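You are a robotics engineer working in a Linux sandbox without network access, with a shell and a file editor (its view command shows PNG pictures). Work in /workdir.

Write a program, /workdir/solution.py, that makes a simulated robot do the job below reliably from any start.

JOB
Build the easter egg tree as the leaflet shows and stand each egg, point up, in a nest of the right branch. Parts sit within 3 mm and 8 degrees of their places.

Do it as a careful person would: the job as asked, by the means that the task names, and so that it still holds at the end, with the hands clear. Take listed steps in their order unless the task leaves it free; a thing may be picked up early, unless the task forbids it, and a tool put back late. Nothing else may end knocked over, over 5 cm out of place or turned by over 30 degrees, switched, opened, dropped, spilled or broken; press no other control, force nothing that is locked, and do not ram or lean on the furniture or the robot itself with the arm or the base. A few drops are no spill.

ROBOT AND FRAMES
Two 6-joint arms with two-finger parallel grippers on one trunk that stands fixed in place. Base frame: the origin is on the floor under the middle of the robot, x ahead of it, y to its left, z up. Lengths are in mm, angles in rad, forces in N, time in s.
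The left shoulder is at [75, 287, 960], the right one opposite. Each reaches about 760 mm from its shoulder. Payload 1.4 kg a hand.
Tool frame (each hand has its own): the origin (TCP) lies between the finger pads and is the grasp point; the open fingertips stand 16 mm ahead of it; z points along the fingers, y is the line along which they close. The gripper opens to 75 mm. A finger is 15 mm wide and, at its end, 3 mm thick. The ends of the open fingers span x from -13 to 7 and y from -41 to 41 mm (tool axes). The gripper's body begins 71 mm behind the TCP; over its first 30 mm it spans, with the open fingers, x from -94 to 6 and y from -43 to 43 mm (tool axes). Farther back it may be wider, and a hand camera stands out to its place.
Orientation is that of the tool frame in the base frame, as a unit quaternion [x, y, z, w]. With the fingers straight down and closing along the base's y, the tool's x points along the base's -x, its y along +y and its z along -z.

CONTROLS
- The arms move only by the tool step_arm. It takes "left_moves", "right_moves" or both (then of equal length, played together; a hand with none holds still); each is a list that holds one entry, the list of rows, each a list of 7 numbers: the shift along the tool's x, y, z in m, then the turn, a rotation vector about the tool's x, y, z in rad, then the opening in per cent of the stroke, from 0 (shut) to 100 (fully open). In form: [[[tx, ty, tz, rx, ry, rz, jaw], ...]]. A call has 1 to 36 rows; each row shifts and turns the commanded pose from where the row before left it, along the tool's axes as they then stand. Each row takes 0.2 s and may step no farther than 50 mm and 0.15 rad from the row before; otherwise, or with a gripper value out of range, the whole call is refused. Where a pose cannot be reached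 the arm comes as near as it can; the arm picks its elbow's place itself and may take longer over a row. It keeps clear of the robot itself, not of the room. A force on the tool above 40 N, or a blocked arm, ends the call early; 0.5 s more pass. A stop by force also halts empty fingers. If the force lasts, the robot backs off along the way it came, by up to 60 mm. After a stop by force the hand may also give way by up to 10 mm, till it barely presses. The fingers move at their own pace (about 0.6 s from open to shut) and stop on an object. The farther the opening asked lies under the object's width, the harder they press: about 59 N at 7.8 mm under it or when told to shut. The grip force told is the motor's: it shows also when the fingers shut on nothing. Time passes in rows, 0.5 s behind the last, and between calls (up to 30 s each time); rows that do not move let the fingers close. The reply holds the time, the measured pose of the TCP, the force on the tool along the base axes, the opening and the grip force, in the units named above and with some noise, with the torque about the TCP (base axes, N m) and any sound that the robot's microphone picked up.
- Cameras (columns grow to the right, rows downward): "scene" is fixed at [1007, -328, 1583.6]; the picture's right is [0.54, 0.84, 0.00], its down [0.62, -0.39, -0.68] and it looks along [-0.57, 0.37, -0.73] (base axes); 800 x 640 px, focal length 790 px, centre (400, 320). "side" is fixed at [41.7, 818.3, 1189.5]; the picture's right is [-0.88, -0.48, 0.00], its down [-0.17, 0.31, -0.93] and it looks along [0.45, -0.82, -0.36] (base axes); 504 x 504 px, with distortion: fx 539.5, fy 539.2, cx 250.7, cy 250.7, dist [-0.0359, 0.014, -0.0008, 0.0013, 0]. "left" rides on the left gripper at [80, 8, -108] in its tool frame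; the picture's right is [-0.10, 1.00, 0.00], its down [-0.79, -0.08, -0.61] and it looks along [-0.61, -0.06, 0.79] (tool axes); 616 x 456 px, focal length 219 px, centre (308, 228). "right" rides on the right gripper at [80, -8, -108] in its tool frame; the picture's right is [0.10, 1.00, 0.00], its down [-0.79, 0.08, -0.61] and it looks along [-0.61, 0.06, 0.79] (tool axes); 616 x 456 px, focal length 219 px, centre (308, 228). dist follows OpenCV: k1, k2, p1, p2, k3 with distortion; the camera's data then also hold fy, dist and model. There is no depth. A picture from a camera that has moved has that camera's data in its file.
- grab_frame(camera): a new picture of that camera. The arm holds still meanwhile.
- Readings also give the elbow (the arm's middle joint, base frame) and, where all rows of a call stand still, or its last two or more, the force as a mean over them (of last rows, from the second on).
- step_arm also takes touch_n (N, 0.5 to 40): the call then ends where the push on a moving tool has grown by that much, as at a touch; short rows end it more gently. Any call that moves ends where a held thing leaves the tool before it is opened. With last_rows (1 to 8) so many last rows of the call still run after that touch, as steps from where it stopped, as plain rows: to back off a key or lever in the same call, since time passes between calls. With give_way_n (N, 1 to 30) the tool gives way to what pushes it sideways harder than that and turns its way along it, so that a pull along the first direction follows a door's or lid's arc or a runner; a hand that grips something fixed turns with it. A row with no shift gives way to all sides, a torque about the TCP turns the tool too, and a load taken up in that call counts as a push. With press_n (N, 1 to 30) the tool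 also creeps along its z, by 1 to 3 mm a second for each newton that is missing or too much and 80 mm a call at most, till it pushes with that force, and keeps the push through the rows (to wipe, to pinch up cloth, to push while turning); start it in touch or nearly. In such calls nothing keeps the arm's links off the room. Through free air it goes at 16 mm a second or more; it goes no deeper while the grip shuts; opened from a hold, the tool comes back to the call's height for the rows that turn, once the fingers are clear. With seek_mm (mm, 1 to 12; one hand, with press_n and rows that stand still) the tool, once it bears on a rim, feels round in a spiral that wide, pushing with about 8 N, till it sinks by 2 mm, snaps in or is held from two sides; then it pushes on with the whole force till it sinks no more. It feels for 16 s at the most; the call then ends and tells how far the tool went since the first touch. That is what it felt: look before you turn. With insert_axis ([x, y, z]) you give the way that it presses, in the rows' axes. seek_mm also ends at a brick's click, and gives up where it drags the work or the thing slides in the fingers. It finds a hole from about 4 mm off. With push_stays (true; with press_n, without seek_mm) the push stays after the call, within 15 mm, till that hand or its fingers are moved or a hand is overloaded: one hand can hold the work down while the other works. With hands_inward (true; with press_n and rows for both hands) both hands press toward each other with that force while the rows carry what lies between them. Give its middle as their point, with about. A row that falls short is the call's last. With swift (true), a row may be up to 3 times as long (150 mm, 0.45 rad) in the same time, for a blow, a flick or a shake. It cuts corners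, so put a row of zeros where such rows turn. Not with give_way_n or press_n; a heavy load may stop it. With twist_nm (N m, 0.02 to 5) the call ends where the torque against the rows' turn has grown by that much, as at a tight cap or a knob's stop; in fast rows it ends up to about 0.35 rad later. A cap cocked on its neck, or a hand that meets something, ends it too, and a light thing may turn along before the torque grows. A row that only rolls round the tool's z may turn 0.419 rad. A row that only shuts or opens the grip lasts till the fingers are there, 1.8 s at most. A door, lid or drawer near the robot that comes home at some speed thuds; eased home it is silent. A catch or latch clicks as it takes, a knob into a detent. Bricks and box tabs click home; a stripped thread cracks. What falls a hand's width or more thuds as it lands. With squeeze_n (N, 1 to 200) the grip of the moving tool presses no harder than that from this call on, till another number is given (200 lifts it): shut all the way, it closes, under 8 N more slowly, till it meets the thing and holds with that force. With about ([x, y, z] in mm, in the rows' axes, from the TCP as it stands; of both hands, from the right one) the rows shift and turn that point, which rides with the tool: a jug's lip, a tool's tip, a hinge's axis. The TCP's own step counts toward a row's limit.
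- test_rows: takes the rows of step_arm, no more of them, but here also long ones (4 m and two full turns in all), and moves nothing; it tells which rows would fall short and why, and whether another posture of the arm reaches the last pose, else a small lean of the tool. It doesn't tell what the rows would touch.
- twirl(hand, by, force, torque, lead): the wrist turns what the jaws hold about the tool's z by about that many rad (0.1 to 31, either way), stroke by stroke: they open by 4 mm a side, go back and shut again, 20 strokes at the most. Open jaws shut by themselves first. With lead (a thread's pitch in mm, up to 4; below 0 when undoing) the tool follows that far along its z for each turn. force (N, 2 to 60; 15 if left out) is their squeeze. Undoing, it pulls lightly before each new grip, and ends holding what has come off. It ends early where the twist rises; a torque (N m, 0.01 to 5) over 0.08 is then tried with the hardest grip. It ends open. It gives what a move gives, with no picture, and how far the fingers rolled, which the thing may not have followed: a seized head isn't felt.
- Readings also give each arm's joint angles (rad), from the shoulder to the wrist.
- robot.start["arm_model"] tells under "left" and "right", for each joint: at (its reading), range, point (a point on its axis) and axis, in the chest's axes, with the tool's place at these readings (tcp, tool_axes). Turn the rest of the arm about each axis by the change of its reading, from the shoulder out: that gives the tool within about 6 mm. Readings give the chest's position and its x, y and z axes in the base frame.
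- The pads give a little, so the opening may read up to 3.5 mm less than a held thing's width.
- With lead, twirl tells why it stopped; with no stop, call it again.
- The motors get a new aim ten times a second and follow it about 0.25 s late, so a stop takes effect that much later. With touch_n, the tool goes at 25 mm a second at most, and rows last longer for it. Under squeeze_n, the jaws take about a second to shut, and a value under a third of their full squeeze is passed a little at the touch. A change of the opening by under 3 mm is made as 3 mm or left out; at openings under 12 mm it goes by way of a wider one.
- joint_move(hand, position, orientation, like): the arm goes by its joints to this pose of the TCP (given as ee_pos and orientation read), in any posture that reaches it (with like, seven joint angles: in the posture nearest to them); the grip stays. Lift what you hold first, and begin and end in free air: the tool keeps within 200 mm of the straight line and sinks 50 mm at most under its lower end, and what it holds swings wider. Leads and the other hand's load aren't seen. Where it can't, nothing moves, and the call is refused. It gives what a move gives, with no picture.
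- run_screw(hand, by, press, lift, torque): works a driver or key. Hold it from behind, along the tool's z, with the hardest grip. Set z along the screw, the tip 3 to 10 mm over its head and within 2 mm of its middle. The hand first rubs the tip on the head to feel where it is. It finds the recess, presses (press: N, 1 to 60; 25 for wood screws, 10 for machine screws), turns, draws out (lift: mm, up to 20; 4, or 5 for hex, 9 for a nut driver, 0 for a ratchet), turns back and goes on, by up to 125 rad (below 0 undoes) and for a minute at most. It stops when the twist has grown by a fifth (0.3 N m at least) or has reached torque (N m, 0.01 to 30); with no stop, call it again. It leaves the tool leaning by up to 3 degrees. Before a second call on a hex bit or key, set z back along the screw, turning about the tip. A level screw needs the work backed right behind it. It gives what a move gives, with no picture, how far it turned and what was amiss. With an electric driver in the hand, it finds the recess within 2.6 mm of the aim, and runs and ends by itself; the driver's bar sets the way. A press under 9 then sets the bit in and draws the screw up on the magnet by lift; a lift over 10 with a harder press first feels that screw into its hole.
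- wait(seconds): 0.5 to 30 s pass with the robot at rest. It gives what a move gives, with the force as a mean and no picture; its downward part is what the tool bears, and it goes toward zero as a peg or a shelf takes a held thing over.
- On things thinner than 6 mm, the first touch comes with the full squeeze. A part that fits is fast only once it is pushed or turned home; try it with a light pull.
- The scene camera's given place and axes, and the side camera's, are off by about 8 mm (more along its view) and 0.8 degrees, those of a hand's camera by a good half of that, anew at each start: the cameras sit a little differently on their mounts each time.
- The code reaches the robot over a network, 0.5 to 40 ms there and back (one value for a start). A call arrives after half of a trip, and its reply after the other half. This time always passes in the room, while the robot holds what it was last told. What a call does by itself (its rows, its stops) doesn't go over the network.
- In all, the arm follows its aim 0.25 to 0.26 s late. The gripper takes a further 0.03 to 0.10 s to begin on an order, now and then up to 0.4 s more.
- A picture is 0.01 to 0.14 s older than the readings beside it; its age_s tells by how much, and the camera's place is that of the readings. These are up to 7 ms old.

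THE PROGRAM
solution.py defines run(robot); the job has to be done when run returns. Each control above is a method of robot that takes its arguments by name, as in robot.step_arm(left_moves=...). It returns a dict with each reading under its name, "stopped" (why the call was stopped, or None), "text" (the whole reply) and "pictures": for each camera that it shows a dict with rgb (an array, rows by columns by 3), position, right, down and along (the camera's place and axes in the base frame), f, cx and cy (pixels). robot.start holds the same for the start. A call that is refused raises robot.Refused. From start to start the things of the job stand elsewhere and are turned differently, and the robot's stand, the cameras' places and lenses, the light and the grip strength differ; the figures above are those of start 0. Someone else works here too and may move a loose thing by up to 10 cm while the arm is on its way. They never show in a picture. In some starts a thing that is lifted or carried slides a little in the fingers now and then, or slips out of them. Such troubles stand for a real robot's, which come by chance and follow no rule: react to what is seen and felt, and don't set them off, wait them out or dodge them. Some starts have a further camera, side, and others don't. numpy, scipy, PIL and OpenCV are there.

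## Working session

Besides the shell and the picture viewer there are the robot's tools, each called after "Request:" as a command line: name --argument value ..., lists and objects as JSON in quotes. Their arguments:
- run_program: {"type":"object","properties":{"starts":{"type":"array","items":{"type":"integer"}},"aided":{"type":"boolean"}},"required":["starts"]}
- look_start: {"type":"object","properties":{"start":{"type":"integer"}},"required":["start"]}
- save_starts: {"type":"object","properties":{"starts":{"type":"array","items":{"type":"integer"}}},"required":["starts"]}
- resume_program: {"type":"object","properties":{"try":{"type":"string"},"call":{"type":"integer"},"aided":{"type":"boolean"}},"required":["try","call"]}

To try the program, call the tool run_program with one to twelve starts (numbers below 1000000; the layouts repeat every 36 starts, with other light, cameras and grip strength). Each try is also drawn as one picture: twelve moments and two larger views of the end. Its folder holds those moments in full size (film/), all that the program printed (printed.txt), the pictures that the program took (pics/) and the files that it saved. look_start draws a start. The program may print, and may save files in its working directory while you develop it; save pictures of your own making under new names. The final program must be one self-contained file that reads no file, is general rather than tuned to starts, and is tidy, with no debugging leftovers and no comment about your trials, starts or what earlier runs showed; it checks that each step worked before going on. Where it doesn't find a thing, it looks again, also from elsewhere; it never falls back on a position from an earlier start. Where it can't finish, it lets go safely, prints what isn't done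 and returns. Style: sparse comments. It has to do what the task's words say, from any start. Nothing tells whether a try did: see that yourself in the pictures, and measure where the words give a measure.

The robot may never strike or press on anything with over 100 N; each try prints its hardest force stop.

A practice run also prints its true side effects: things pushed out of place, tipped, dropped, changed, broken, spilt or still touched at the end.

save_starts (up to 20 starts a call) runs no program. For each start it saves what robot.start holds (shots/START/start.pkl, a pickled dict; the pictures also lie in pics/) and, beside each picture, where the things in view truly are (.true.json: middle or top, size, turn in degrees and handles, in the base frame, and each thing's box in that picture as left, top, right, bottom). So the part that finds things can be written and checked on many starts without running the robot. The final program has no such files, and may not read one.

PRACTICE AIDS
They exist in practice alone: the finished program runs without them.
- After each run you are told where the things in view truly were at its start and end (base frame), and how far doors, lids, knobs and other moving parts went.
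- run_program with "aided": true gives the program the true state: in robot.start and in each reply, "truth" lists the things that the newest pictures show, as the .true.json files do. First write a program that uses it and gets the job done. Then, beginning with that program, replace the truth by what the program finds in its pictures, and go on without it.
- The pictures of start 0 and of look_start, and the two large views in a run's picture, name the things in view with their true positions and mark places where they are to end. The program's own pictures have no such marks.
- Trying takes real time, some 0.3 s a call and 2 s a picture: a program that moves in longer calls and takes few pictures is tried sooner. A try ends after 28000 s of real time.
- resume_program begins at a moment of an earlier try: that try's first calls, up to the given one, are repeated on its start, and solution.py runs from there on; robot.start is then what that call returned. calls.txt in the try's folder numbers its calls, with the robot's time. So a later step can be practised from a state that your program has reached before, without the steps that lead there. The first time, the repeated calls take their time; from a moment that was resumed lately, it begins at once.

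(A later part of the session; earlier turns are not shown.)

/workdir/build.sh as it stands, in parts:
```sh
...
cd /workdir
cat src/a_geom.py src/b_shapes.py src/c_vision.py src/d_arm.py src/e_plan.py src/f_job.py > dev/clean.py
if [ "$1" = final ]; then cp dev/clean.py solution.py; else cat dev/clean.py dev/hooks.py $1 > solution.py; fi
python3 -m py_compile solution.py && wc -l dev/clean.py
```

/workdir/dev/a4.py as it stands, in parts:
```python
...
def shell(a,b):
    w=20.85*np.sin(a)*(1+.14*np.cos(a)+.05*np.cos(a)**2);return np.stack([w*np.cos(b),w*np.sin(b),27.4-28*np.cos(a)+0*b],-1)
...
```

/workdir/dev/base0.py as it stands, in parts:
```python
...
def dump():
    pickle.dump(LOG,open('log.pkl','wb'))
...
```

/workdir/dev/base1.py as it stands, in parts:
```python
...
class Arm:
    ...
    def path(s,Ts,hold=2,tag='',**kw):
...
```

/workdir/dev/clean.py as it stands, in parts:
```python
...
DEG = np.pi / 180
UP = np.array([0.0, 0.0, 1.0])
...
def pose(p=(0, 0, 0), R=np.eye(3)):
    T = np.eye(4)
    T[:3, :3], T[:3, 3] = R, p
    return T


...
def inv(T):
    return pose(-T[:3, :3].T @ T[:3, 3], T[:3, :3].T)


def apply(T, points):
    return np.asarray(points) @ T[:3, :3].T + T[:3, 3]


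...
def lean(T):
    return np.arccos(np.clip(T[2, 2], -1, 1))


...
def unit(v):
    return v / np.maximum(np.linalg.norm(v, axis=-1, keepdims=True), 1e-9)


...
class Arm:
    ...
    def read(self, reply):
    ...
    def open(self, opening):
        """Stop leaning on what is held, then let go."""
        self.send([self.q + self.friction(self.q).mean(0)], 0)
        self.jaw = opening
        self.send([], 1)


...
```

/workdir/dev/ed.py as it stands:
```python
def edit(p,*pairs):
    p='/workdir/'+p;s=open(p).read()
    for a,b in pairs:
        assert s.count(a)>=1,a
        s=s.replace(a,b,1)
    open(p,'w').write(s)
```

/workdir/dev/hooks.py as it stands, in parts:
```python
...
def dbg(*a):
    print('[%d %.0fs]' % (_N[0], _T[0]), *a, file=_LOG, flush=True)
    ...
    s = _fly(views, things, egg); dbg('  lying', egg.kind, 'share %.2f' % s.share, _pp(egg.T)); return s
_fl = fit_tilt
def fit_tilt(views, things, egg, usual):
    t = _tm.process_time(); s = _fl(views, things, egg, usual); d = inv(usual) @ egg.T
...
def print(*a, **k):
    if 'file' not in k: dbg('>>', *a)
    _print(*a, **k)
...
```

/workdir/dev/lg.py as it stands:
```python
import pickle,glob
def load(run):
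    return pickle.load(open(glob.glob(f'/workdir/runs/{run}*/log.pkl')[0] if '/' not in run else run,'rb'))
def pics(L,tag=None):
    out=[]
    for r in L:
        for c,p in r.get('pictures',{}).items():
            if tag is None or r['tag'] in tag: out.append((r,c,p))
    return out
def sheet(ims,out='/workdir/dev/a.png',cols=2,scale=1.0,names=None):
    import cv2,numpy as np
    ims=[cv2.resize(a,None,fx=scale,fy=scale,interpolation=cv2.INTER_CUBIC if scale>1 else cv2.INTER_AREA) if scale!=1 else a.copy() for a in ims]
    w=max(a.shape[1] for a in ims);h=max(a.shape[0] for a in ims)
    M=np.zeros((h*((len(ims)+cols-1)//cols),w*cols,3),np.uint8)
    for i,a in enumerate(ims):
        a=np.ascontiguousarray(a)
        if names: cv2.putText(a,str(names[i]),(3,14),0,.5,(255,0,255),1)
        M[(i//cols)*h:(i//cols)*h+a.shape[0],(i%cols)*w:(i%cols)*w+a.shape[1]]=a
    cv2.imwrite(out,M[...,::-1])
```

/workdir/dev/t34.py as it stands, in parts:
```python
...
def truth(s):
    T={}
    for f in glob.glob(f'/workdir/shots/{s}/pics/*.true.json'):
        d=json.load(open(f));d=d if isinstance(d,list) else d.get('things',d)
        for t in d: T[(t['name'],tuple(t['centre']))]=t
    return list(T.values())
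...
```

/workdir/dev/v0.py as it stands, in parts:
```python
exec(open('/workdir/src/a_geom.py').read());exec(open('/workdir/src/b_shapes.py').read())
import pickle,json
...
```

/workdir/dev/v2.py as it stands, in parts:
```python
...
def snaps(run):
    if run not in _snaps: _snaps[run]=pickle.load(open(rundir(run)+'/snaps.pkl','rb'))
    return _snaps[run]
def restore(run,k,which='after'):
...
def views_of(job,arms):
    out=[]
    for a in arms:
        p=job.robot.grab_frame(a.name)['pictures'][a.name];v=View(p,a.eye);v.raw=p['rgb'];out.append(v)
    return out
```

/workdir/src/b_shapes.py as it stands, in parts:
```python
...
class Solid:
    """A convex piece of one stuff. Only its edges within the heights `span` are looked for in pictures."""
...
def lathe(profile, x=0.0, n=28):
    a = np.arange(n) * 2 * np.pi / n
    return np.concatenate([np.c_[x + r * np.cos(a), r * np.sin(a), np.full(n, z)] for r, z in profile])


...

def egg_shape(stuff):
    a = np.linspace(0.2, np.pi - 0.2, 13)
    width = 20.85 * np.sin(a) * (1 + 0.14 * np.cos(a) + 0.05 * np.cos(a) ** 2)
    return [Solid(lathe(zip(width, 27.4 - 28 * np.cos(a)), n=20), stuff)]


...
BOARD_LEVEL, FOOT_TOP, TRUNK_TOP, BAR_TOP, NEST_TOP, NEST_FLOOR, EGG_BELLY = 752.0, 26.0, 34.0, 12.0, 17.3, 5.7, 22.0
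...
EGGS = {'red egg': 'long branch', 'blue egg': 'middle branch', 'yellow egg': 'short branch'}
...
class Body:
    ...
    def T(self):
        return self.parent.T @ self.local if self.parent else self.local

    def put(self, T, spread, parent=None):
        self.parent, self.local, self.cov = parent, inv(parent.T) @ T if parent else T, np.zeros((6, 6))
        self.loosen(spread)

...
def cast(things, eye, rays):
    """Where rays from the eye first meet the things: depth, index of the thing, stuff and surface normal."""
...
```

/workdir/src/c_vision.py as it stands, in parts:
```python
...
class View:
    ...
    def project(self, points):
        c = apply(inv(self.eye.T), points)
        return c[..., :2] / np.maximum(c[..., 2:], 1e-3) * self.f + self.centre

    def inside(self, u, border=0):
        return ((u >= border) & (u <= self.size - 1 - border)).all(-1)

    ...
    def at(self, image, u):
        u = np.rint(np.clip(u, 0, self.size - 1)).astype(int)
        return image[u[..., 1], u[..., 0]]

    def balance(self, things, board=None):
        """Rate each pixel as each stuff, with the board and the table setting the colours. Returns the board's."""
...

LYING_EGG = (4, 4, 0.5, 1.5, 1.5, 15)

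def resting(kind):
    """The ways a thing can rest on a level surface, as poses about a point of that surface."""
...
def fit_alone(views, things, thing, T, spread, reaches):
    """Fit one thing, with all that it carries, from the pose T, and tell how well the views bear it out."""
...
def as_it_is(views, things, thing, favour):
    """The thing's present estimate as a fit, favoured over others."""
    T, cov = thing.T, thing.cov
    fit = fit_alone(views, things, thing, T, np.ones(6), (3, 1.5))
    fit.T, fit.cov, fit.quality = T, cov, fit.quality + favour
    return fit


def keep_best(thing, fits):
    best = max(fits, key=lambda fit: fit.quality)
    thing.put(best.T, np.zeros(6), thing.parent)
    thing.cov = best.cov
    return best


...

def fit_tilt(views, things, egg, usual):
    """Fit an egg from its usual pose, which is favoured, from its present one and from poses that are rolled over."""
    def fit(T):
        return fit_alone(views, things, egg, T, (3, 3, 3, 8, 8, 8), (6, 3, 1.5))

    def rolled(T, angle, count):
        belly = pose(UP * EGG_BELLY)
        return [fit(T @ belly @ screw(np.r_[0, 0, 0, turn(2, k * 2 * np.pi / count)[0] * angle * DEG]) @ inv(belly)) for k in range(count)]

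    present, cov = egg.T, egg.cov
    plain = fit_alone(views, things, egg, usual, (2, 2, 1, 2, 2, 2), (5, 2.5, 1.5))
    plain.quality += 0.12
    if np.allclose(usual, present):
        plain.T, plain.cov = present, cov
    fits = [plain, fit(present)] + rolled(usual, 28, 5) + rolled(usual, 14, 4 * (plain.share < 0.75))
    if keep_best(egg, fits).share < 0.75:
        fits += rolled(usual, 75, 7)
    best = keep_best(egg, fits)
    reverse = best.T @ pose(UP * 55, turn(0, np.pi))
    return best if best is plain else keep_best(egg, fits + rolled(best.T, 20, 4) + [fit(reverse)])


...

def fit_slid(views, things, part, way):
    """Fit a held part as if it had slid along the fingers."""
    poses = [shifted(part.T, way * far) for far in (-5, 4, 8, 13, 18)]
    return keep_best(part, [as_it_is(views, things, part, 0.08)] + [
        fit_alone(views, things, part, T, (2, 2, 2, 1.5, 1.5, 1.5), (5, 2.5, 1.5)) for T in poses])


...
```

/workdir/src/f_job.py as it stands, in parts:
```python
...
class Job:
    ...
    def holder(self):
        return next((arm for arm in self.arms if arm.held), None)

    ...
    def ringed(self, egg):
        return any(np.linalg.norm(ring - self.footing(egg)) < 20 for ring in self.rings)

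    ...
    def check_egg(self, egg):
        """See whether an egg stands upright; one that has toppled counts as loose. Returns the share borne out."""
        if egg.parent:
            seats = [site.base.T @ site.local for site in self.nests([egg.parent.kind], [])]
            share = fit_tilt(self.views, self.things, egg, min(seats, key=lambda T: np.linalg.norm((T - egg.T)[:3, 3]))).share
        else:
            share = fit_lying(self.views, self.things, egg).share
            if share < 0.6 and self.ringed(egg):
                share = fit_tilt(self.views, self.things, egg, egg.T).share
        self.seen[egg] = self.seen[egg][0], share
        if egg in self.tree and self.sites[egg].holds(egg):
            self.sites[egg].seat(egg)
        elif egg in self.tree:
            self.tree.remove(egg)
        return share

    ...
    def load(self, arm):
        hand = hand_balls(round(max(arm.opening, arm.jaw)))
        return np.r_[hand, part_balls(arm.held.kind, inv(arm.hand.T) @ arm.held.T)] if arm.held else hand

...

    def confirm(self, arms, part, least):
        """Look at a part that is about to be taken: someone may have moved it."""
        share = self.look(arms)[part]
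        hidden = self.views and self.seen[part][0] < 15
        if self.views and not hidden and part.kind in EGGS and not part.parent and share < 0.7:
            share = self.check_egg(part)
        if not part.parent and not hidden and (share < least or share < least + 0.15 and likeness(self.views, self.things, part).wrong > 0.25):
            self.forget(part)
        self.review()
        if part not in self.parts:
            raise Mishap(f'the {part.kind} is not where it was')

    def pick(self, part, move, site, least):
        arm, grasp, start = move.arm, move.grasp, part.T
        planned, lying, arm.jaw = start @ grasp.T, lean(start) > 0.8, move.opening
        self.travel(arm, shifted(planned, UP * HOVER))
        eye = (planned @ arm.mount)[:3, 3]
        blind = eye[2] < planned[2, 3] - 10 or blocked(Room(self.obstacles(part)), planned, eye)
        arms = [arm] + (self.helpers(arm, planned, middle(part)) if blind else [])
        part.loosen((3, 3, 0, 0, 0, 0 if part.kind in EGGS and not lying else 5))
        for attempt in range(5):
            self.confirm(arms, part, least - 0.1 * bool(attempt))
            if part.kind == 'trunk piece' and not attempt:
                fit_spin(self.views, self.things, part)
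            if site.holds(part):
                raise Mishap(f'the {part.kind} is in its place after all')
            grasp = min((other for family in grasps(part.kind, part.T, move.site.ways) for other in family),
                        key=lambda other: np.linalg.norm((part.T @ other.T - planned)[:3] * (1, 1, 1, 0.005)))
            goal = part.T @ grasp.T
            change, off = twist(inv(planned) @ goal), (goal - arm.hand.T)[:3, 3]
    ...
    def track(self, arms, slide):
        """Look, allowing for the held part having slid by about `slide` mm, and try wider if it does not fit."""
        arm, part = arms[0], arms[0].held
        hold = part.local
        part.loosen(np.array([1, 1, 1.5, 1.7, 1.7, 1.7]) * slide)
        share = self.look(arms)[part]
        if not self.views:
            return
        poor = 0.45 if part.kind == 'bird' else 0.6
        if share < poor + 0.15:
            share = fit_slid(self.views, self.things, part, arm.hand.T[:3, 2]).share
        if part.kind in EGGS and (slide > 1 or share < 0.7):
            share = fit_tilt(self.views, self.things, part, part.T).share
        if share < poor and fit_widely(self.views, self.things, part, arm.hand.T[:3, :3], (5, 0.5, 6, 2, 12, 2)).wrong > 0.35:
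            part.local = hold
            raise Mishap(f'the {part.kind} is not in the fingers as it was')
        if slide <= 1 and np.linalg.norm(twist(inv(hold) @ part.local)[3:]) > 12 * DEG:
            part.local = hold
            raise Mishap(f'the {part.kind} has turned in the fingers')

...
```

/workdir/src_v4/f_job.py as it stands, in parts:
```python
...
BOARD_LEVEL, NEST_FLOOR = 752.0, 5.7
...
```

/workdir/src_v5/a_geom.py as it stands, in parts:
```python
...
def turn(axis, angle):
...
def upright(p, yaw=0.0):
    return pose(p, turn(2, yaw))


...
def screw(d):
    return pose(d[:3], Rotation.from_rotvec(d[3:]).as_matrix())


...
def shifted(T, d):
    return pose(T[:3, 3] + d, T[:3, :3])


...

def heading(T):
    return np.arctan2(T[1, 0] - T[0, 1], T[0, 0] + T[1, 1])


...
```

View /workdir/dev/a.png

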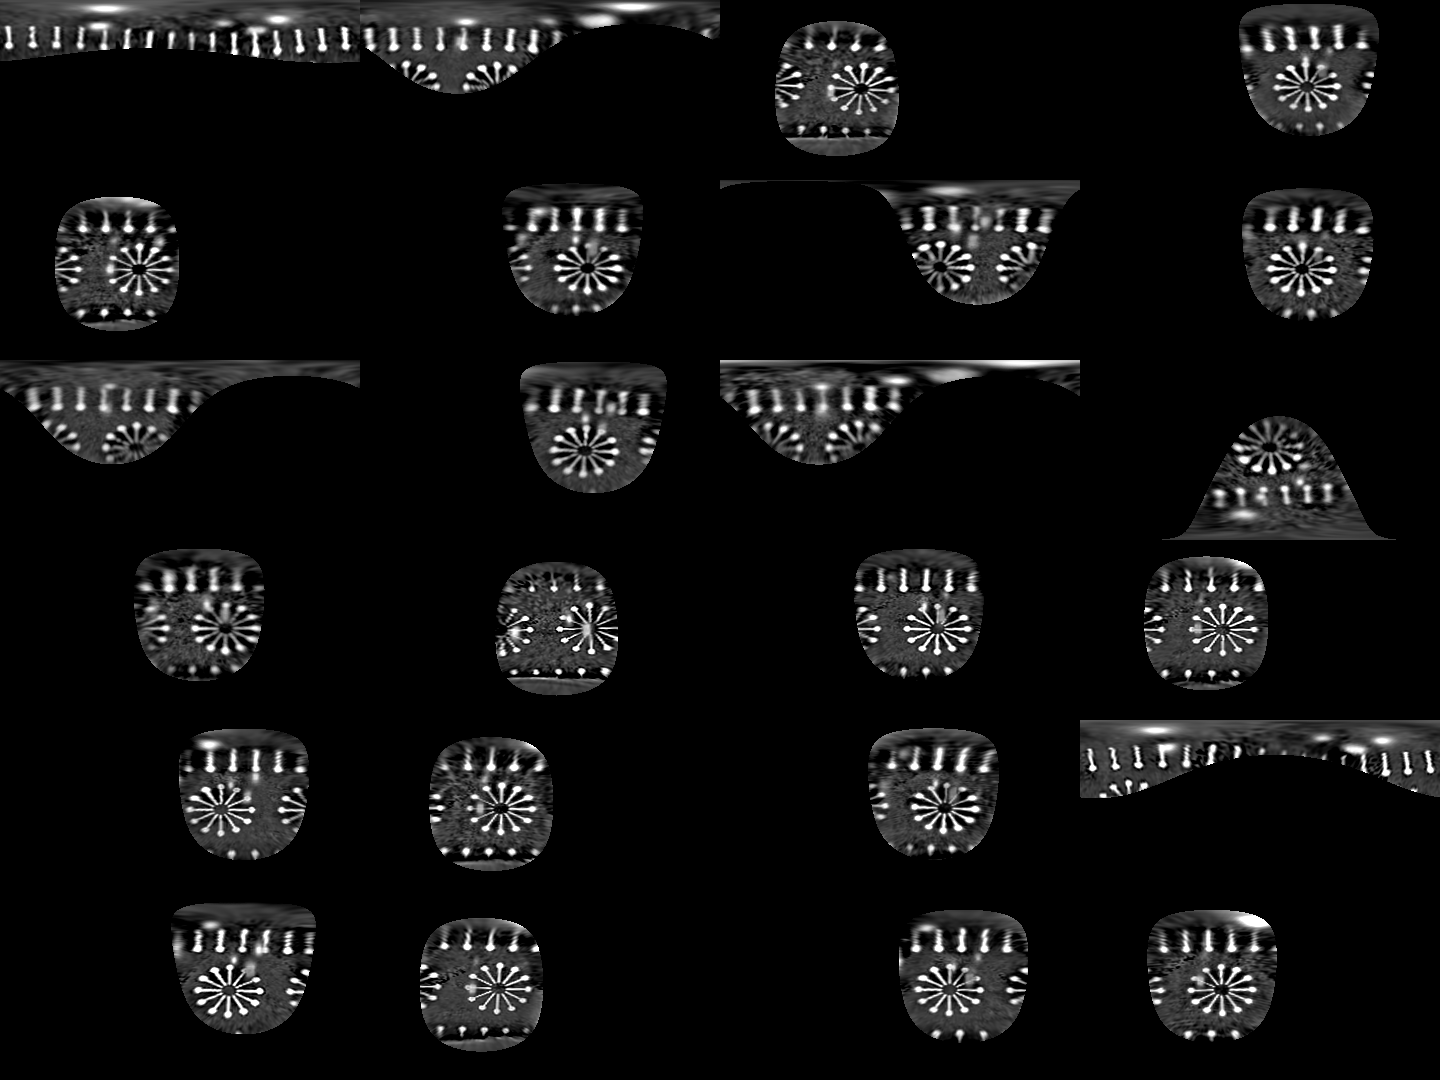

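```bash
cd /workdir; export OMP_NUM_THREADS=1; cat > dev/a5.py <<'E'
import pickle,numpy as np,cv2
maps=pickle.load(open('/tmp/maps.pkl','rb'))
def fold(m,w):
    m=np.clip(m,-.1,.6);return (m*w).reshape(180,4,90).sum(1),w.reshape(180,4,90).sum(1)
F=[fold(*x) for x in maps]
ref=F[15][0]/(F[15][1]+.05);ref=np.roll(ref,45-52,1)
for it in range(3):
    S=0;W=0
    for m,w in F:
        c=m-w*m.sum()/w.sum();s=max(range(90),key=lambda s:(np.roll(c,s,1)*ref).sum());S=S+np.roll(m,s,1);W=W+np.roll(w,s,1)
    ref=S/(W+.05)
im=cv2.resize(np.uint8(np.clip(30+np.tile(ref,2)*450,0,255)),None,fx=6,fy=6,interpolation=cv2.INTER_CUBIC);cv2.imwrite('/workdir/dev/a.png',im)
from scipy import ndimage
g=ndimage.gaussian_filter(ref,1.2,mode='wrap');pk=np.argwhere((g==ndimage.maximum_filter(g,7,mode='wrap'))&(g>.15))
a=np.linspace(np.pi-.05,.05,180)*180/np.pi
print([(round(a[r],1),c) for r,c in pk.tolist()])
E
python3 dev/a5.py | sed 's/np.float64//g'
```

```text
[((131.4), 12), ((131.4), 34), ((131.4), 57), ((131.4), 80), ((113.9), 45), ((110.0), 30), ((110.0), 60), ((102.2), 19), ((102.2), 71), ((100.2), 45), ((99.2), 39), ((98.3), 51), ((91.5), 15), ((91.5), 75), ((90.5), 56), ((83.7), 39), ((79.8), 19), ((79.8), 71), ((72.0), 30), ((72.0), 59), ((69.1), 45), ((49.6), 11), ((49.6), 33), ((49.6), 57), ((49.6), 79), ((25.3), 24)]
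```

View /workdir/dev/a.png

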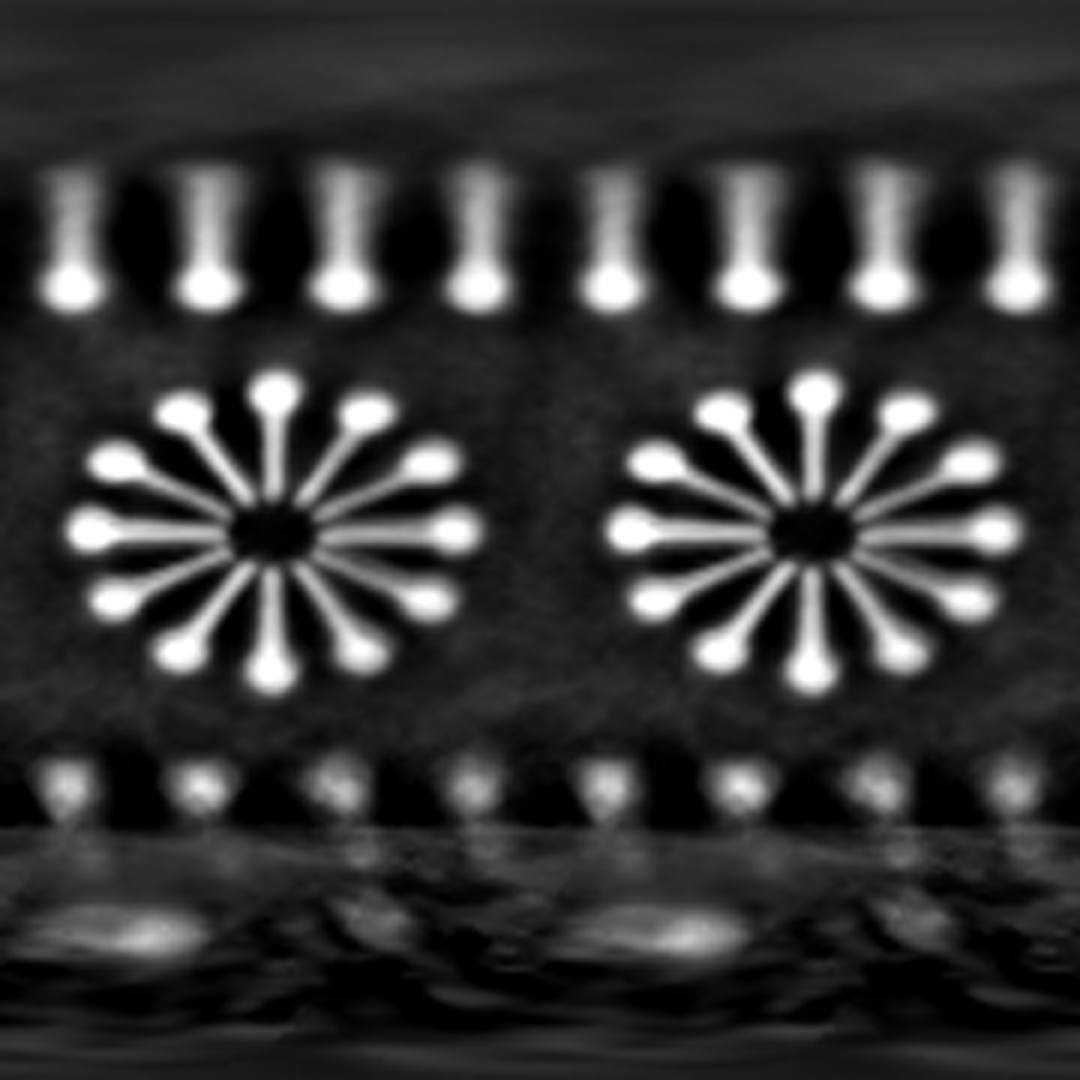

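```bash
cd /workdir; export OMP_NUM_THREADS=1; cat > /tmp/e2.py <<'E'
import sys;sys.path.insert(0,'/workdir/dev')
from ed import edit
edit('src/b_shapes.py',
("""def egg_shape(stuff):
    a = np.linspace(0.2, np.pi - 0.2, 13)
    width = 20.85 * np.sin(a) * (1 + 0.14 * np.cos(a) + 0.05 * np.cos(a) ** 2)
    return [Solid(lathe(zip(width, 27.4 - 28 * np.cos(a)), n=20), stuff)]
""","""def shell(a, b):
    \"\"\"Points on an egg, at the angles a from its blunt end and b round it.\"\"\"
    width = 20.85 * np.sin(a) * (1 + 0.14 * np.cos(a) + 0.05 * np.cos(a) ** 2)
    return np.c_[width * np.cos(b), width * np.sin(b), 27.4 - 28 * np.cos(a)]


def egg_shape(stuff):
    return [Solid(shell(*np.array(list(product(np.linspace(0.2, np.pi - 0.2, 13), np.arange(0, 360, 18) * DEG))).T), stuff)]


@cache
def egg_paint():
    \"\"\"Four flowers and two rings of pins: points from the belly, their normals, and how pale each is beside the rest.\"\"\"
    marks = [(91.2 + 22.5 * r * np.sin(k * 15 * DEG), 30 * r * np.cos(k * 15 * DEG), (-r) ** k / r ** (k - 1))
             for r in (0.68, 1) for k in range(24)]
    marks += [(90.6 + side * far, 11.25 * k, -pale * (-1) ** k) for side in (-1, 1) for far, pale in ((40.8, 1), (51, 0.7)) for k in range(8)]
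    marks += [(90.6 + side * far, b, -0.5) for side in (-1, 1) for far, b in ((0, 0), (8, 45), (22, 45), (31, 0), (31, 25), (31, -25))]
    a, b, pale = np.concatenate([np.array(marks) + (0, 90 * k, 0) for k in range(4)]).T * [[DEG], [DEG], [1]]
    points = shell(a, b)
    return np.float32(points - UP * EGG_BELLY), np.float32(unit(np.cross(shell(a, b + 1e-3) - points, shell(a + 1e-3, b) - points))), np.float32(pale - pale.mean())
"""))
edit('src/c_vision.py',
("""def fit_tilt(views""","""@cache
def egg_turns():
    \"\"\"Every way that an egg may be turned, about 5 degrees apart; a quarter turn about its axis makes no difference.\"\"\"
    k = np.arange(1600)
    angles = [(swing, tilt, spin) for swing, tilt in zip(k * 2.39996, np.arccos(1 - (k + 0.5) / 800)) for spin in np.arange(0, 90, 5) * DEG]
    return np.float32(Rotation.from_euler('ZYZ', angles).as_matrix())


def strokes(view, things, egg):
    \"\"\"Round an egg: the picture's small pale marks, scaled by their spread, where nothing hides it, and the patch's corner.\"\"\"
    belly = apply(egg.T, UP * EGG_BELLY)
    far = np.linalg.norm(belly - view.eye.T[:3, 3])
    size, middle = view.f / apply(inv(view.eye.T), belly)[2], view.project(belly)
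    if not 0.6 < size < 4 or not view.inside(middle):
        return None
    half = int(45 * size)
    u = np.rint(middle) + np.mgrid[-half:half + 1, -half:half + 1][::-1].transpose(1, 2, 0)
    pale = cv2.morphologyEx(np.log(view.at(view.rgb, u).min(2) + 15), cv2.MORPH_TOPHAT, np.ones((2 * int(1.6 * size + 0.7) + 1,) * 2))
    clear = view.cast([thing for thing in things if thing is not egg], u.reshape(-1, 2))[0].reshape(pale.shape) > far - 3
    clear = ndimage.binary_erosion(clear & view.inside(u), iterations=2)
    own = clear & (view.cast([egg], u.reshape(-1, 2))[1] == 0).reshape(pale.shape)
    if own.sum() < 150:
        return None
    pale = np.minimum(pale, np.percentile(pale[own], 93))
    return view, np.float32((pale - pale[own].mean()) / (pale[own].std() + 1e-6) * clear), np.float32(clear), u[0, 0]


def paint_match(patches, belly, turns):
    \"\"\"For each of the turns of an egg about its belly: by how many spreads of chance its paint agrees with the patches.\"\"\"
    (points, normals, pale), agreement, weights = egg_paint(), 0, 1
    for view, marks, clear, corner in patches:
        back = inv(view.eye.T)
        R, centre = np.float32(back[:3, :3]) @ turns, np.float32(apply(back, belly))
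        x, y, z = (R[:, i] @ points.T + centre[i] for i in range(3))
        facing = -(np.float32(unit(centre)) @ R) @ normals.T - 20 / np.linalg.norm(centre)
        col, row = (c / z * np.float32(view.f) + np.float32(zero) for c, zero in zip((x, y), view.centre - corner))
        weight = np.clip(np.float32(3 * facing - 0.5), 0, 1) * pale
        agreement = agreement + (weight * cv2.remap(marks, col, row, cv2.INTER_LINEAR)).sum(1)
        weights = weights + (weight ** 2 * cv2.remap(clear, col, row, cv2.INTER_NEAREST)).sum(1)
    return agreement / np.sqrt(weights + 10)


def fit_paint(views, things, egg):
    \"\"\"Turn an egg to where its paint is seen. Returns None, and leaves it as it is, if that cannot be made out.\"\"\"
    patches = list(filter(None, (strokes(view, things, egg) for view in views)))
    if not patches:
        return None
    start, cov, rng, fits = egg.T, egg.cov, np.random.default_rng(0), []

    def polish(belly, turns, spreads):
        for spread in spreads:
            nudges = Rotation.from_rotvec(np.r_[[[0, 0, 0]], rng.normal(size=(40, 3)) * spread * DEG]).as_matrix()
            tries = np.float32(nudges @ turns[:, None])
            scores = paint_match(patches, belly, tries.reshape(-1, 3, 3)).reshape(len(turns), -1)
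            turns = tries[np.arange(len(turns)), scores.argmax(1)]
        return turns, scores.max(1)

    belly = apply(start, UP * EGG_BELLY)
    turns, scores = polish(belly, egg_turns()[np.argsort(-paint_match(patches, belly, egg_turns()))[:60]], (2.5, 1.3))
    while len(fits) < 5 and scores.any():
        R = turns[scores.argmax()]
        scores[turns[:, :, 2] @ R[:, 2] > 0.97] = 0
        place = belly
        for reaches in (5, 2.5, 1.5), (2.5, 1.5):
            R = Rotation.from_matrix(R).as_matrix()
            fit = fit_alone(views, things, egg, pose(place - R[:, 2] * EGG_BELLY, R), (2, 2, 2, 0.5, 0.5, 0.5), reaches)
            place = apply(fit.T, UP * EGG_BELLY)
            (R,), (fit.paint,) = polish(place, R[None], (2.5, 1.5, 0.7))
        fit.quality += fit.paint / 4 + 0.1 * R[:, 2] @ start[:3, 2]
        fits.append(fit)
    best = keep_best(egg, fits)
    best.all = fits
    if best.paint > PAINT:
        return best
    egg.put(start, np.zeros(6), egg.parent)
    egg.cov = cov


PAINT = 0


def fit_tilt(views"""))
E
python3 /tmp/e2.py; cat > dev/a6.py <<'E'
# paint fit on held eggs vs truth
exec(open('/workdir/dev/v2.py').read())
_u=open('/workdir/dev/u1.py').read().split("if __name__")[0];_g={};exec(_u,_g)
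STEP=int(os.environ.get('STEP',3));ONE=int(os.environ.get('ONE',0))
for r in sorted(glob.glob('/workdir/runs/'+sys.argv[1])):
    run=r.split('/')[-1];SN=snaps(run);TR=pickle.load(open(r+'/truth.pkl','rb'));n=0
    for k,sn in enumerate(SN):
        if 'before' not in sn or 'after' not in sn: continue
        st=sn['after'];h=[a['held'] for a in st['arms'] if a['held'] is not None]
        if not h or st['bodies'][h[0]][0] not in EGGS: continue
        n+=1
        if n%STEP: continue
        job,arms=restore(run,k);e=job.holder().held;V=views_of(job,arms)
        for a,v in zip(arms,V): v.balance(job.things,a.tone)
        tr=[o for p in range(job.robot.call-len(arms)+1,job.robot.call+1) for o in TR.get(p) or []]
        t=_g['true_of'](tr,e.kind,_g['bbc'](e.kind,e.T));l0=lean(e.T)/DEG;T0=e.T;t0=time.time()
        f=fit_paint(V[ONE-1:ONE] if ONE else V,job.things,e)
        if f and t: print(run[-3:],k,e.kind[0],len(V),'was %.0f now %.0f true %.0f'%(l0,lean(e.T)/DEG,t['tilt']),'z %.1f s %.2f'%(f.paint,f.share),'| others',' '.join('%.0f:%.1f/%.2f'%(np.arccos(min(1,g.T[:3,2]@f.T[:3,2]))/DEG,g.paint,g.quality-f.quality) for g in sorted(f.all,key=lambda g:-g.quality)[1:3]),'%.1fs'%(time.time()-t0),flush=True)
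E
python3 dev/a6.py 014_start116; python3 dev/a6.py 014_start126
```

```text
116 100 r 1 was 1 now 3 true 2 z 10.6 s 0.99 | others 72:4.7/-2.35 29:4.5/-2.39 0.6s
116 109 r 2 was 1 now 26 true 25 z 10.9 s 0.70 | others 28:4.9/-1.59 32:5.0/-1.72 0.7s
116 112 r 2 was 0 now 16 true 15 z 10.1 s 0.86 | others 32:6.3/-1.38 60:5.5/-1.59 1.0s
116 118 r 1 was 1 now 3 true 2 z 10.8 s 0.75 | others 31:7.6/-1.13 83:8.4/-1.36 0.4s
116 121 r 2 was 1 now 2 true 1 z 8.4 s 0.65 | others 80:6.7/-0.80 29:5.1/-0.94 0.8s
116 124 r 2 was 2 now 28 true 28 z 11.0 s 0.90 | others 82:7.2/-1.44 28:6.4/-1.58 0.7s
116 127 r 2 was 1 now 32 true 30 z 8.4 s 0.91 | others 82:7.5/-0.95 27:5.1/-1.17 0.7s
116 130 r 2 was 1 now 33 true 31 z 8.4 s 0.98 | others 84:7.7/-0.94 28:5.5/-1.09 1.0s
116 141 r 1 was 6 now 13 true 16 z 5.7 s 0.68 | others 71:3.6/-0.63 76:3.8/-0.83 0.4s
116 144 r 2 was 0 now 155 true 7 z 4.1 s 0.55 | others 32:3.6/-0.02 100:2.9/-0.12 0.7s
116 147 r 2 was 0 now 157 true 7 z 4.2 s 0.57 | others 33:3.7/-0.11 20:2.9/-0.35 0.7s
116 150 r 1 was 0 now 9 true 10 z 9.1 s 0.75 | others 30:4.5/-1.44 80:4.3/-1.64 0.4s
116 153 r 1 was 1 now 9 true 8 z 8.8 s 0.93 | others 162:4.7/-1.55 31:3.6/-1.67 0.4s
116 159 r 2 was 2 now 6 true 7 z 12.6 s 0.82 | others 29:6.3/-1.83 58:6.9/-1.84 0.8s
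116 162 r 2 was 0 now 4 true 6 z 10.6 s 0.87 | others 28:6.5/-1.44 82:6.8/-1.66 1.0s
116 165 r 2 was 0 now 5 true 6 z 10.1 s 0.80 | others 28:5.8/-1.33 28:6.2/-1.36 0.7s
116 172 r 2 was 1 now 2 true 2 z 13.5 s 0.92 | others 28:4.8/-2.69 20:3.1/-3.11 0.9s
116 181 b 1 was 1 now 1 true 1 z 10.8 s 0.93 | others 28:5.8/-1.84 26:6.1/-2.10 0.4s
116 188 b 2 was 0 now 2 true 1 z 10.3 s 0.66 | others 32:5.8/-1.50 57:5.5/-1.55 0.8s
116 191 b 2 was 0 now 3 true 3 z 11.9 s 0.71 | others 28:5.7/-1.74 31:5.7/-1.93 0.9s
116 194 b 2 was 0 now 3 true 2 z 10.5 s 0.74 | others 28:6.2/-1.36 31:6.0/-1.48 0.7s
116 202 b 2 was 1 now 2 true 2 z 11.4 s 0.93 | others 27:5.8/-1.82 26:4.7/-1.98 0.9s
116 212 y 2 was 0 now 0 true 0 z 11.4 s 0.83 | others 32:4.4/-1.99 108:4.8/-2.16 1.0s
116 215 y 2 was 0 now 1 true 0 z 8.9 s 0.80 | others 61:5.3/-1.39 28:4.9/-1.47 0.8s
116 223 y 2 was 0 now 1 true 2 z 8.5 s 0.83 | others 31:3.4/-1.46 129:3.9/-1.79 0.8s
126 105 r 2 was 1 now 2 true 1 z 14.2 s 0.61 | others 29:5.8/-2.22 29:5.3/-2.38 1.0s
126 108 r 2 was 0 now 3 true 2 z 11.3 s 0.59 | others 30:5.8/-1.43 28:6.1/-1.46 0.7s
126 116 r 2 was 0 now 2 true 1 z 11.7 s 0.88 | others 27:5.2/-1.97 29:4.9/-1.97 1.0s
126 119 r 2 was 0 now 2 true 1 z 11.7 s 0.90 | others 28:5.5/-1.96 28:5.3/-1.97 0.8s
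126 127 b 1 was 1 now 1 true 1 z 10.4 s 0.89 | others 29:4.1/-2.19 67:4.4/-2.27 0.7s
126 133 b 2 was 0 now 3 true 1 z 12.5 s 0.61 | others 84:4.5/-2.23 56:4.4/-2.28 0.9s
126 138 b 1 was 0 now 1 true 1 z 11.5 s 0.84 | others 30:6.4/-1.72 30:5.5/-1.92 0.7s
126 141 b 2 was 1 now 4 true 4 z 13.2 s 0.78 | others 28:5.4/-2.27 57:5.4/-2.34 0.9s
126 144 b 2 was 0 now 3 true 3 z 13.9 s 0.84 | others 29:5.2/-2.71 29:5.4/-2.77 1.1s
126 152 y 2 was 0 now 1 true 1 z 10.4 s 0.86 | others 58:5.5/-1.73 84:5.3/-1.79 0.8s
126 161 y 2 was 2 now 2 true 2 z 13.1 s 0.84 | others 86:6.0/-2.30 30:5.4/-2.33 0.9s
126 164 y 2 was 0 now 1 true 1 z 10.2 s 0.86 | others 60:6.2/-1.48 30:6.2/-1.49 1.0s
```

```bash
cd /workdir; export OMP_NUM_THREADS=1; cat > dev/a7.py <<'E'
# paint fit on all eggs vs truth -> rows
exec(open('/workdir/dev/v2.py').read())
_u=open('/workdir/dev/u1.py').read().split("if __name__")[0];_g={};exec(_u,_g)
rows=[];rng=np.random.default_rng(1)
for r in sorted(glob.glob('/workdir/runs/'+sys.argv[1])):
    run=r.split('/')[-1];SN=snaps(run);TR=pickle.load(open(r+'/truth.pkl','rb'));n=0
    for k,sn in enumerate(SN):
        if 'before' not in sn or 'after' not in sn: continue
        st=sn['after'];odd=any(b[0] in EGGS and lean(W)>.3 for b,W in zip(st['bodies'],_g['worlds'](st)))
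        if rng.random()>(0.5 if odd else 0.1 if len(st['tree'])>8 else 0.015): continue
        try: job,arms=restore(run,k)
        except Exception as x: continue
        V=views_of(job,arms)
        for a,v in zip(arms,V): v.balance(job.things,a.tone)
        tr=[o for p in range(job.robot.call-len(arms)+1,job.robot.call+1) for o in TR.get(p) or []]
        for e in job.parts:
            if e.kind not in EGGS or lean(e.T)<.3 and rng.random()<.5: continue
            t=_g['true_of'](tr,e.kind,_g['bbc'](e.kind,e.T));l0=lean(e.T)/DEG;T0=e.T
            if not t or np.linalg.norm(_g['bbc'](e.kind,e.T)-t['centre'])>25: continue
            d=min(np.linalg.norm(middle(e)-v.eye.T[:3,3]) for v in V)
            if d>300: continue
            f=fit_paint(V,job.things,e)
            if f:
                o=sorted(f.all,key=lambda g:-g.quality);o=[g for g in o if g.T[:3,2]@f.T[:3,2]<.97]
                rows.append((run,k,e.kind,'held' if any(a.held is e for a in arms) else 'nest' if e.parent else 'loose',d,l0,lean(e.T)/DEG,t['tilt'],f.paint,f.share,f.quality-o[0].quality if o else 9,np.arctan2(e.T[1,2],e.T[0,2])/DEG,t['yaw']))
            e.put(T0,np.ones(6),e.parent)
    pickle.dump(rows,open('/tmp/a7_%s.pkl'%sys.argv[1][:3],'wb'))
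E
(timeout 540 python3 dev/a7.py '013_*' > /tmp/o1 2>&1 &); timeout 540 python3 dev/a7.py '014_*'; cat /tmp/o1; cat > dev/a8.py <<'E'
import pickle,numpy as np
R=pickle.load(open('/tmp/a7_013.pkl','rb'))+pickle.load(open('/tmp/a7_014.pkl','rb'));print(len(R))
bad=np.array([abs(r[6]-r[7])>8 for r in R]);z=np.array([r[8] for r in R]);m=np.array([r[10] for r in R]);d=np.array([r[4] for r in R]);w=np.array([r[3] for r in R])
for lo,hi in zip((0,3,4,5,6,7,8,9),(3,4,5,6,7,8,9,99)):
    k=(z>=lo)&(z<hi);print('z',lo,k.sum(),'bad',bad[k].sum(),'| margin>.5:',(k&(m>.5)).sum(),(bad&k&(m>.5)).sum(),'| held',(k&(w=='held')).sum(),'nest',(k&(w=='nest')).sum(),'dist %.0f'%np.median(d[k]))
for r,b in zip(R,bad):
    if b and r[8]>5.5: print(r[0][-3:],*r[1:4],' '.join('%.1f'%x for x in r[4:]))
k=~bad&(z>6);print('err',np.percentile([abs(r[6]-r[7]) for r,x in zip(R,k) if x],[50,90,99]))
E
python3 dev/a8.py
```

```text
457
z 0 7 bad 5 | margin>.5: 0 0 | held 1 nest 3 dist 242
z 3 21 bad 9 | margin>.5: 9 1 | held 1 nest 14 dist 190
z 4 18 bad 3 | margin>.5: 8 1 | held 2 nest 4 dist 239
z 5 30 bad 7 | margin>.5: 22 1 | held 4 nest 9 dist 224
z 6 31 bad 8 | margin>.5: 19 1 | held 8 nest 5 dist 165
z 7 32 bad 1 | margin>.5: 29 0 | held 3 nest 9 dist 229
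z 8 43 bad 1 | margin>.5: 42 0 | held 6 nest 18 dist 164
z 9 275 bad 1 | margin>.5: 274 1 | held 44 nest 106 dist 164
t89 116 blue egg held 150.5 83.0 14.3 1.0 8.1 0.5 0.5 -165.7 -113.0
t89 117 blue egg held 149.8 80.5 165.8 1.0 6.8 0.5 0.6 140.9 -177.0
t92 133 blue egg held 144.8 0.2 70.4 61.0 6.6 0.2 0.5 92.2 -48.0
t92 134 blue egg held 145.2 0.7 110.5 58.0 5.6 0.4 0.1 -99.9 -53.0
t92 135 blue egg held 145.4 1.2 110.2 59.0 5.5 0.5 0.2 -96.7 -53.0
t92 155 blue egg held 145.6 0.7 67.1 57.0 9.3 0.4 0.5 91.4 -56.0
t92 161 blue egg held 146.2 0.6 66.4 56.0 6.3 0.4 0.3 89.6 -60.0
t99 26 red egg loose 106.6 0.1 24.1 0.0 6.0 0.4 0.1 -151.8 -90.0
t99 27 red egg loose 106.6 0.1 8.2 0.0 6.2 0.5 0.3 82.1 -90.0
t99 71 red egg loose 164.8 85.7 78.1 0.0 6.4 0.4 0.2 44.5 -90.0
t99 74 red egg loose 164.8 85.7 76.9 0.0 6.0 0.4 0.0 44.3 -90.0
t99 76 red egg loose 164.9 85.7 75.8 0.0 6.1 0.4 0.1 43.5 -90.0
109 187 red egg nest 136.2 1.9 45.3 37.0 7.1 0.6 0.4 84.7 179.0
err [1.30291929 4.01872774 6.95663956]
```

```bash
cd /workdir; export OMP_NUM_THREADS=1; cat > /tmp/e3.py <<'E'
import sys,re;sys.path.insert(0,'/workdir/dev')
from ed import edit
s=open('/workdir/src/c_vision.py').read()
a=s.index('def fit_paint(');b=s.index('def fit_slid(')
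s=s[:a]+'''def fit_paint(views, things, egg):
    """A fit of an egg, turned to where its paint is seen; None if that cannot be made out. The egg is left as it is."""
    patches = list(filter(None, (strokes(view, things, egg) for view in views)))
    if not patches:
        return None
    start, was, rng, fits = egg.T, (egg.local, egg.cov), np.random.default_rng(0), []

    def polish(belly, turns, spreads):
        for spread in spreads:
            nudges = Rotation.from_rotvec(np.r_[[[0, 0, 0]], rng.normal(size=(40, 3)) * spread * DEG]).as_matrix()
            tries = np.float32(nudges @ turns[:, None])
            scores = paint_match(patches, belly, tries.reshape(-1, 3, 3)).reshape(len(turns), -1)
            turns = tries[np.arange(len(turns)), scores.argmax(1)]
        return turns, scores.max(1)

    belly = apply(start, UP * EGG_BELLY)
    turns, scores = polish(belly, egg_turns()[np.argsort(-paint_match(patches, belly, egg_turns()))[:60]], (2.5, 1.3))
    while len(fits) < 5 and scores.max() > 0:
        R, place = turns[scores.argmax()], belly
        scores[turns[:, :, 2] @ R[:, 2] > 0.97] = 0
        for reaches in (5, 2.5, 1.5), (2.5, 1.5):
            least = Rotation.align_vectors([R[:, 2]], [start[:3, 2]])[0].as_matrix() @ start[:3, :3]
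            fit = fit_alone(views, things, egg, pose(place - least[:, 2] * EGG_BELLY, least), (2, 2, 2, 0.5, 0.5, 0.5), reaches)
            place = apply(fit.T, UP * EGG_BELLY)
            (R,), (fit.paint,) = polish(place, R[None], (2.5, 1.5, 0.7))
        fit.quality += fit.paint / 4 + 0.1 * R[:, 2] @ start[:3, 2]
        fits.append(fit)
    egg.local, egg.cov = was
    best = max(fits, key=lambda fit: fit.quality, default=None)
    clear = all(slant(fit.T, best.T) < 14 * DEG or fit.quality < best.quality - 0.45 for fit in fits)
    return best if best and clear and best.paint > 5 and best.share + 0.03 * best.paint > 0.7 else None


def fit_tilt(views, things, egg, usual):
    """Fit an egg in a nest: as its paint shows, else by its outline, with the usual pose favoured over those rolled over."""
    def fit(T):
        return fit_alone(views, things, egg, T, (3, 3, 3, 8, 8, 8), (6, 3, 1.5))

    def rolled(angle, count):
        belly = pose(UP * EGG_BELLY)
        return [fit(usual @ belly @ screw(np.r_[0, 0, 0, turn(2, k * 2 * np.pi / count)[0] * angle * DEG]) @ inv(belly)) for k in range(count)]

    fits = [fit(egg.T), fit_alone(views, things, egg, usual, (2, 2, 1, 2, 2, 2), (5, 2.5, 1.5))]
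    plain = fits[1]
    plain.quality += 0.15
    if plain.share < 0.7:
        fits += rolled(30, 5) + rolled(75, 7)
    best = keep_best(egg, fits)
    painted = fit_paint(views, things, egg)
    return keep_best(egg, [plain if slant(painted.T, usual) < 10 * DEG else painted]) if painted else best


def fit_lying(views, things, egg):
    """Fit a loose egg as standing, which is favoured, or as lying on its side; its paint has the last word."""
    def fit(rest, spread, nudge=(0, 0)):
        belly = apply(egg.T, UP * EGG_BELLY)[:2] + nudge
        return fit_alone(views, things, egg, shifted(rest, np.r_[belly, level]), spread, (6, 3, 1.5))

    start, level, lying = egg.T, BOARD_LEVEL - 12 * (apply(egg.T, UP * EGG_BELLY)[2] < BOARD_LEVEL + 14.5), resting(egg.kind)[1:]
    fits = [as_it_is(views, things, egg, 0.06)] if abs(start[2, 2] - lying[0][2, 2]) < 0.08 else []
    for rest, nudge in [(T, (0, 0)) for T in lying[::2]] + [(np.eye(4), d) for d in ((0, 0), (5, 0), (-5, 0), (0, 5), (0, -5))]:
        egg.put(start, np.ones(6))
        fits.append(fit(rest, LYING_EGG if lean(rest) else STANDING_EGG, nudge))
        fits[-1].quality += 0.12 * (not lean(rest))
    best = keep_best(egg, fits)
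    painted = fit_paint(views, things, egg)
    if not painted or slant(painted.T, best.T) < 8 * DEG:
        return best
    rest = min(np.eye(4), upright((0, 0, 0), np.arctan2(*painted.T[1::-1, 2])) @ lying[0], key=lambda T: slant(T, painted.T))
    return fit(rest, STANDING_EGG) if slant(rest, painted.T) < 14 * DEG else keep_best(egg, [painted])


'''+s[b:]
s=s.replace("LYING_EGG = (4, 4, 0.5, 1.5, 1.5, 15)","LYING_EGG, STANDING_EGG = (4, 4, 0.5, 1.5, 1.5, 15), (4, 4, 0.3, 0.3, 0.3, 2)")
open('/workdir/src/c_vision.py','w').write(s)
edit('src/a_geom.py',("def heading(T):","def slant(A, B):\n    return lean(inv(A) @ B)\n\n\ndef heading(T):"))
edit('src/f_job.py',
("""            share = fit_lying(self.views, self.things, egg).share
            if share < 0.6 and self.ringed(egg):
                share = fit_tilt(self.views, self.things, egg, egg.T).share
""","""            share = fit_lying(self.views, self.things, egg).share
"""),
("""        if part.kind in EGGS and (slide > 1 or share < 0.7):
            share = fit_tilt(self.views, self.things, part, part.T).share
        if share < poor and""","""        painted = part.kind in EGGS and fit_paint(self.views, self.things, part)
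        if painted and slant(painted.T, part.T) > 5 * DEG:
            keep_best(part, [painted])
        if share < poor and not painted and"""),
("""> 12 * DEG:
            part.local = hold
            raise""","""> 13 * DEG:
            raise"""),
("def confirm(self, arms, part, least):","def confirm(self, arms, part, least, first):"),
("part.kind in EGGS and not part.parent and share < 0.7:","part.kind in EGGS and (first or share < 0.7):"),
("self.confirm(arms, part, least - 0.1 * bool(attempt))","self.confirm(arms, part, least - 0.1 * bool(attempt), not attempt)"),
)
edit('dev/hooks.py',("_fl = fit_tilt\n","""_fp = fit_paint
def fit_paint(views, things, egg):
    s = _fp(views, things, egg); dbg('  paint', egg.kind, *(['z %.1f share %.2f slant %.0f lean %.0f' % (s.paint, s.share, slant(s.T, egg.T) / DEG, lean(s.T) / DEG)] if s else ['-'])); return s
_fl = fit_tilt
"""))
E
python3 /tmp/e3.py; ./build.sh; (timeout 500 python3 dev/a2.py '014_start12[26]' > /tmp/a2.txt 2>&1 &) ;  timeout 500 python3 dev/a2.py '014_start116'; timeout 200 python3 dev/z6.py 2>&1 | cut -c1-150 | head -50; cat /tmp/a2.txt
```

```text
2138 dev/clean.py
014_start116 65 108 r n2 est25 true25 ch25 ALARM | 109 r n2 est26 true25 ch27 ALARM | 110 r n2 est19 true16 ch18 ALARM | 111 r n2 est15 true15 ch15 ALARM | 112 r n2 est16 true15 ch16 ALARM | 113 r n2 est15 true15 ch15 ALARM | 114 r n2 est15 true15 ch15 ALARM | 123 r n1 est3 true1 ch33 ALARM | 124 r n2 est28 true28 ch30 ALARM | 125 r n2 est30 true29 ch31 ALARM | 126 r n2 est31 true31 ch31 ALARM | 127 r n2 est32 true30 ch31 ALARM | 128 r n2 est32 true30 ch31 ALARM | 129 r n2 est32 true30 ch32 ALARM | 130 r n2 est32 true31 ch31 ALARM | 140 r n2 est11 true17 ch12  | 141 r n1 est14 true16 ch9  | 142 r n2 est1 true9 ch0  | 143 r n2 est0 true8 ch0  |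 145 r n2 est0 true8 ch0  | 148 r n1 est7 true7 ch22 ALARM | 149 r n1 est10 true12 ch11  | 150 r n1 est9 true10 ch9  | 151 r n1 est8 true10 ch8  | 152 r n1 est8 true9 ch8  | 153 r n1 est9 true8 ch9  | 154 r n1 est9 true8 ch9  | 189 b n2 est9 true7 ch7 
74 104 83 0.83 [ 361.6 -129.1  773.7] lean 104 dir -36 | [ 360.7 -128.8  773.9] lean 0 dir 28
74 105 102 0.77 [ 367.8 -122.5  773.7] lean 104 dir -49 | [ 367.6 -122.2  774.6] lean 0 dir -134
74 107 71 0.84 [ 368.9 -122.9  773.5] lean 104 dir -49 | [ 369.1 -123.   772.5] lean 105 dir -47
74 109 75 0.94 [ 370.6 -119.5  773.4] lean 105 dir -40 | [ 371.4 -119.5  772.6] lean 105 dir -40
74 110 56 0.89 [ 369.5 -120.1  773.6] lean 104 dir -38 | [ 369.8 -120.   773.3] lean 105 dir -40
74 111 72 0.70 [ 370.8 -120.2  773.6] lean 104 dir -42 | [ 370.9 -120.4  773.6] lean 105 dir -40
74 117 64 0.98 [ 370.7 -118.5  773.6] lean 104 dir -46 | [ 370.7 -118.6  773.6] lean 104 dir -45
74 118 81 0.89 [ 370.8 -119.   773.6] lean 104 dir -43 | [ 371.  -118.4  774. ] lean 104 dir -45
89 88 61 0.85 [ 543.  -108.4  774. ] lean 0 dir -174 | [ 542.7 -108.8  774.3] lean 0 dir 124
89 89 87 0.95 [ 542.3 -108.8  774. ] lean 0 dir -108 | [ 542.6 -109.   773.7] lean 0 dir -102
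89 122 82 0.45 [400.4   2.9 774. ] lean 0 dir 1 | [419.8 -13.  773.7] lean 104 dir -50
89 123 64 0.94 [420.6 -11.3 773.6] lean 104 dir -53 | [423.2 -14.6 774. ] lean 103 dir 127
89 124 64 0.77 [417.1  -8.4 773.7] lean 104 dir -47 | [430.3 -22.4 774.9] lean 103 dir 101
89 125 69 0.91 [420.9 -12.2 774.4] lean 101 dir -50 | [424.7 -16.  774.5] lean 103 dir -20
89 126 67 0.97 [420.7 -12.  774.1] lean 101 dir -50 | [424.5 -15.7 774.4] lean 103 dir -20
89 127 52 0.94 [419.7 -11.5 773.8] lean 103 dir -48 | lead 1
99 0 0 0.00 [397.1 -18.9 774. ] lean 0 dir 0 | lead 1
99 1 47 0.67 [400.2 -11.2 774. ] lean 0 dir 67 | [ 304.6 -161.4  778.7] lean 0 dir -72
99 3 8 0.83 [403.8 -17.3 774. ] lean 0 dir 39 | lead 2
99 4 22 0.92 [398.  -23.2 774. ] lean 0 dir 18 | [ 299.  -162.2  776.2] lean 0 dir -125
99 5 0 0.00 [397.  -18.9 774. ] lean 0 dir 0 | lead 1
99 6 27 0.84 [397.9 -11.5 774. ] lean 0 dir 92 | [399.3 -12.4 773.7] lean 0 dir 145
99 7 11 1.00 [397.5 -11.3 774. ] lean 0 dir 75 | [401.  -12.7 773.2] lean 104 dir -39
99 8 11 0.82 [400.2 -12.4 774. ] lean 0 dir 28 | [401.9 -12.8 774. ] lean 0 dir -167
014_start122 58 139 b n1 est14 true11 ch13 ALARM | 140 b n2 est13 true14 ch12  | 141 b n1 est2 true13 ch2  | 142 b n1 est17 true20 ch17 ALARM | 143 b n1 est9 true18 ch10  | 144 b n1 est16 true18 ch16 ALARM | 145 b n1 est16 true18 ch64 ALARM | 146 b n1 est15 true18 ch65 ALARM | 147 b n1 est17 true18 ch63 ALARM | 148 b n1 est18 true18 ch63 ALARM | 149 b n1 est17 true18 ch64 ALARM | 180 b n1 est7 true8 ch7  | 224 y n2 est10 true10 ch9  | 225 y n2 est10 true10 ch10  | 226 y n2 est12 true11 ch12  | 227 y n2 est11 true10 ch11  | 228 y n2 est9 true9 ch9  | 229 y n1 est8 true8 ch24 ALARM | 230 y n1 est24 true23 ch23 ALARM | 231 y n1 est24 true22 ch24 ALARM | 232 y n1 est24 true22 ch24 ALARM | 233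 y n1 est21 true22 ch21 ALARM | 234 y n1 est24 true22 ch24 ALARM | 235 y n1 est22 true22 ch22 ALARM | 236 y n1 est22 true22 ch22 ALARM | 237 y n1 est22 true22 ch22 ALARM
014_start126 29 132 b n2 est6 true1 ch6 
```

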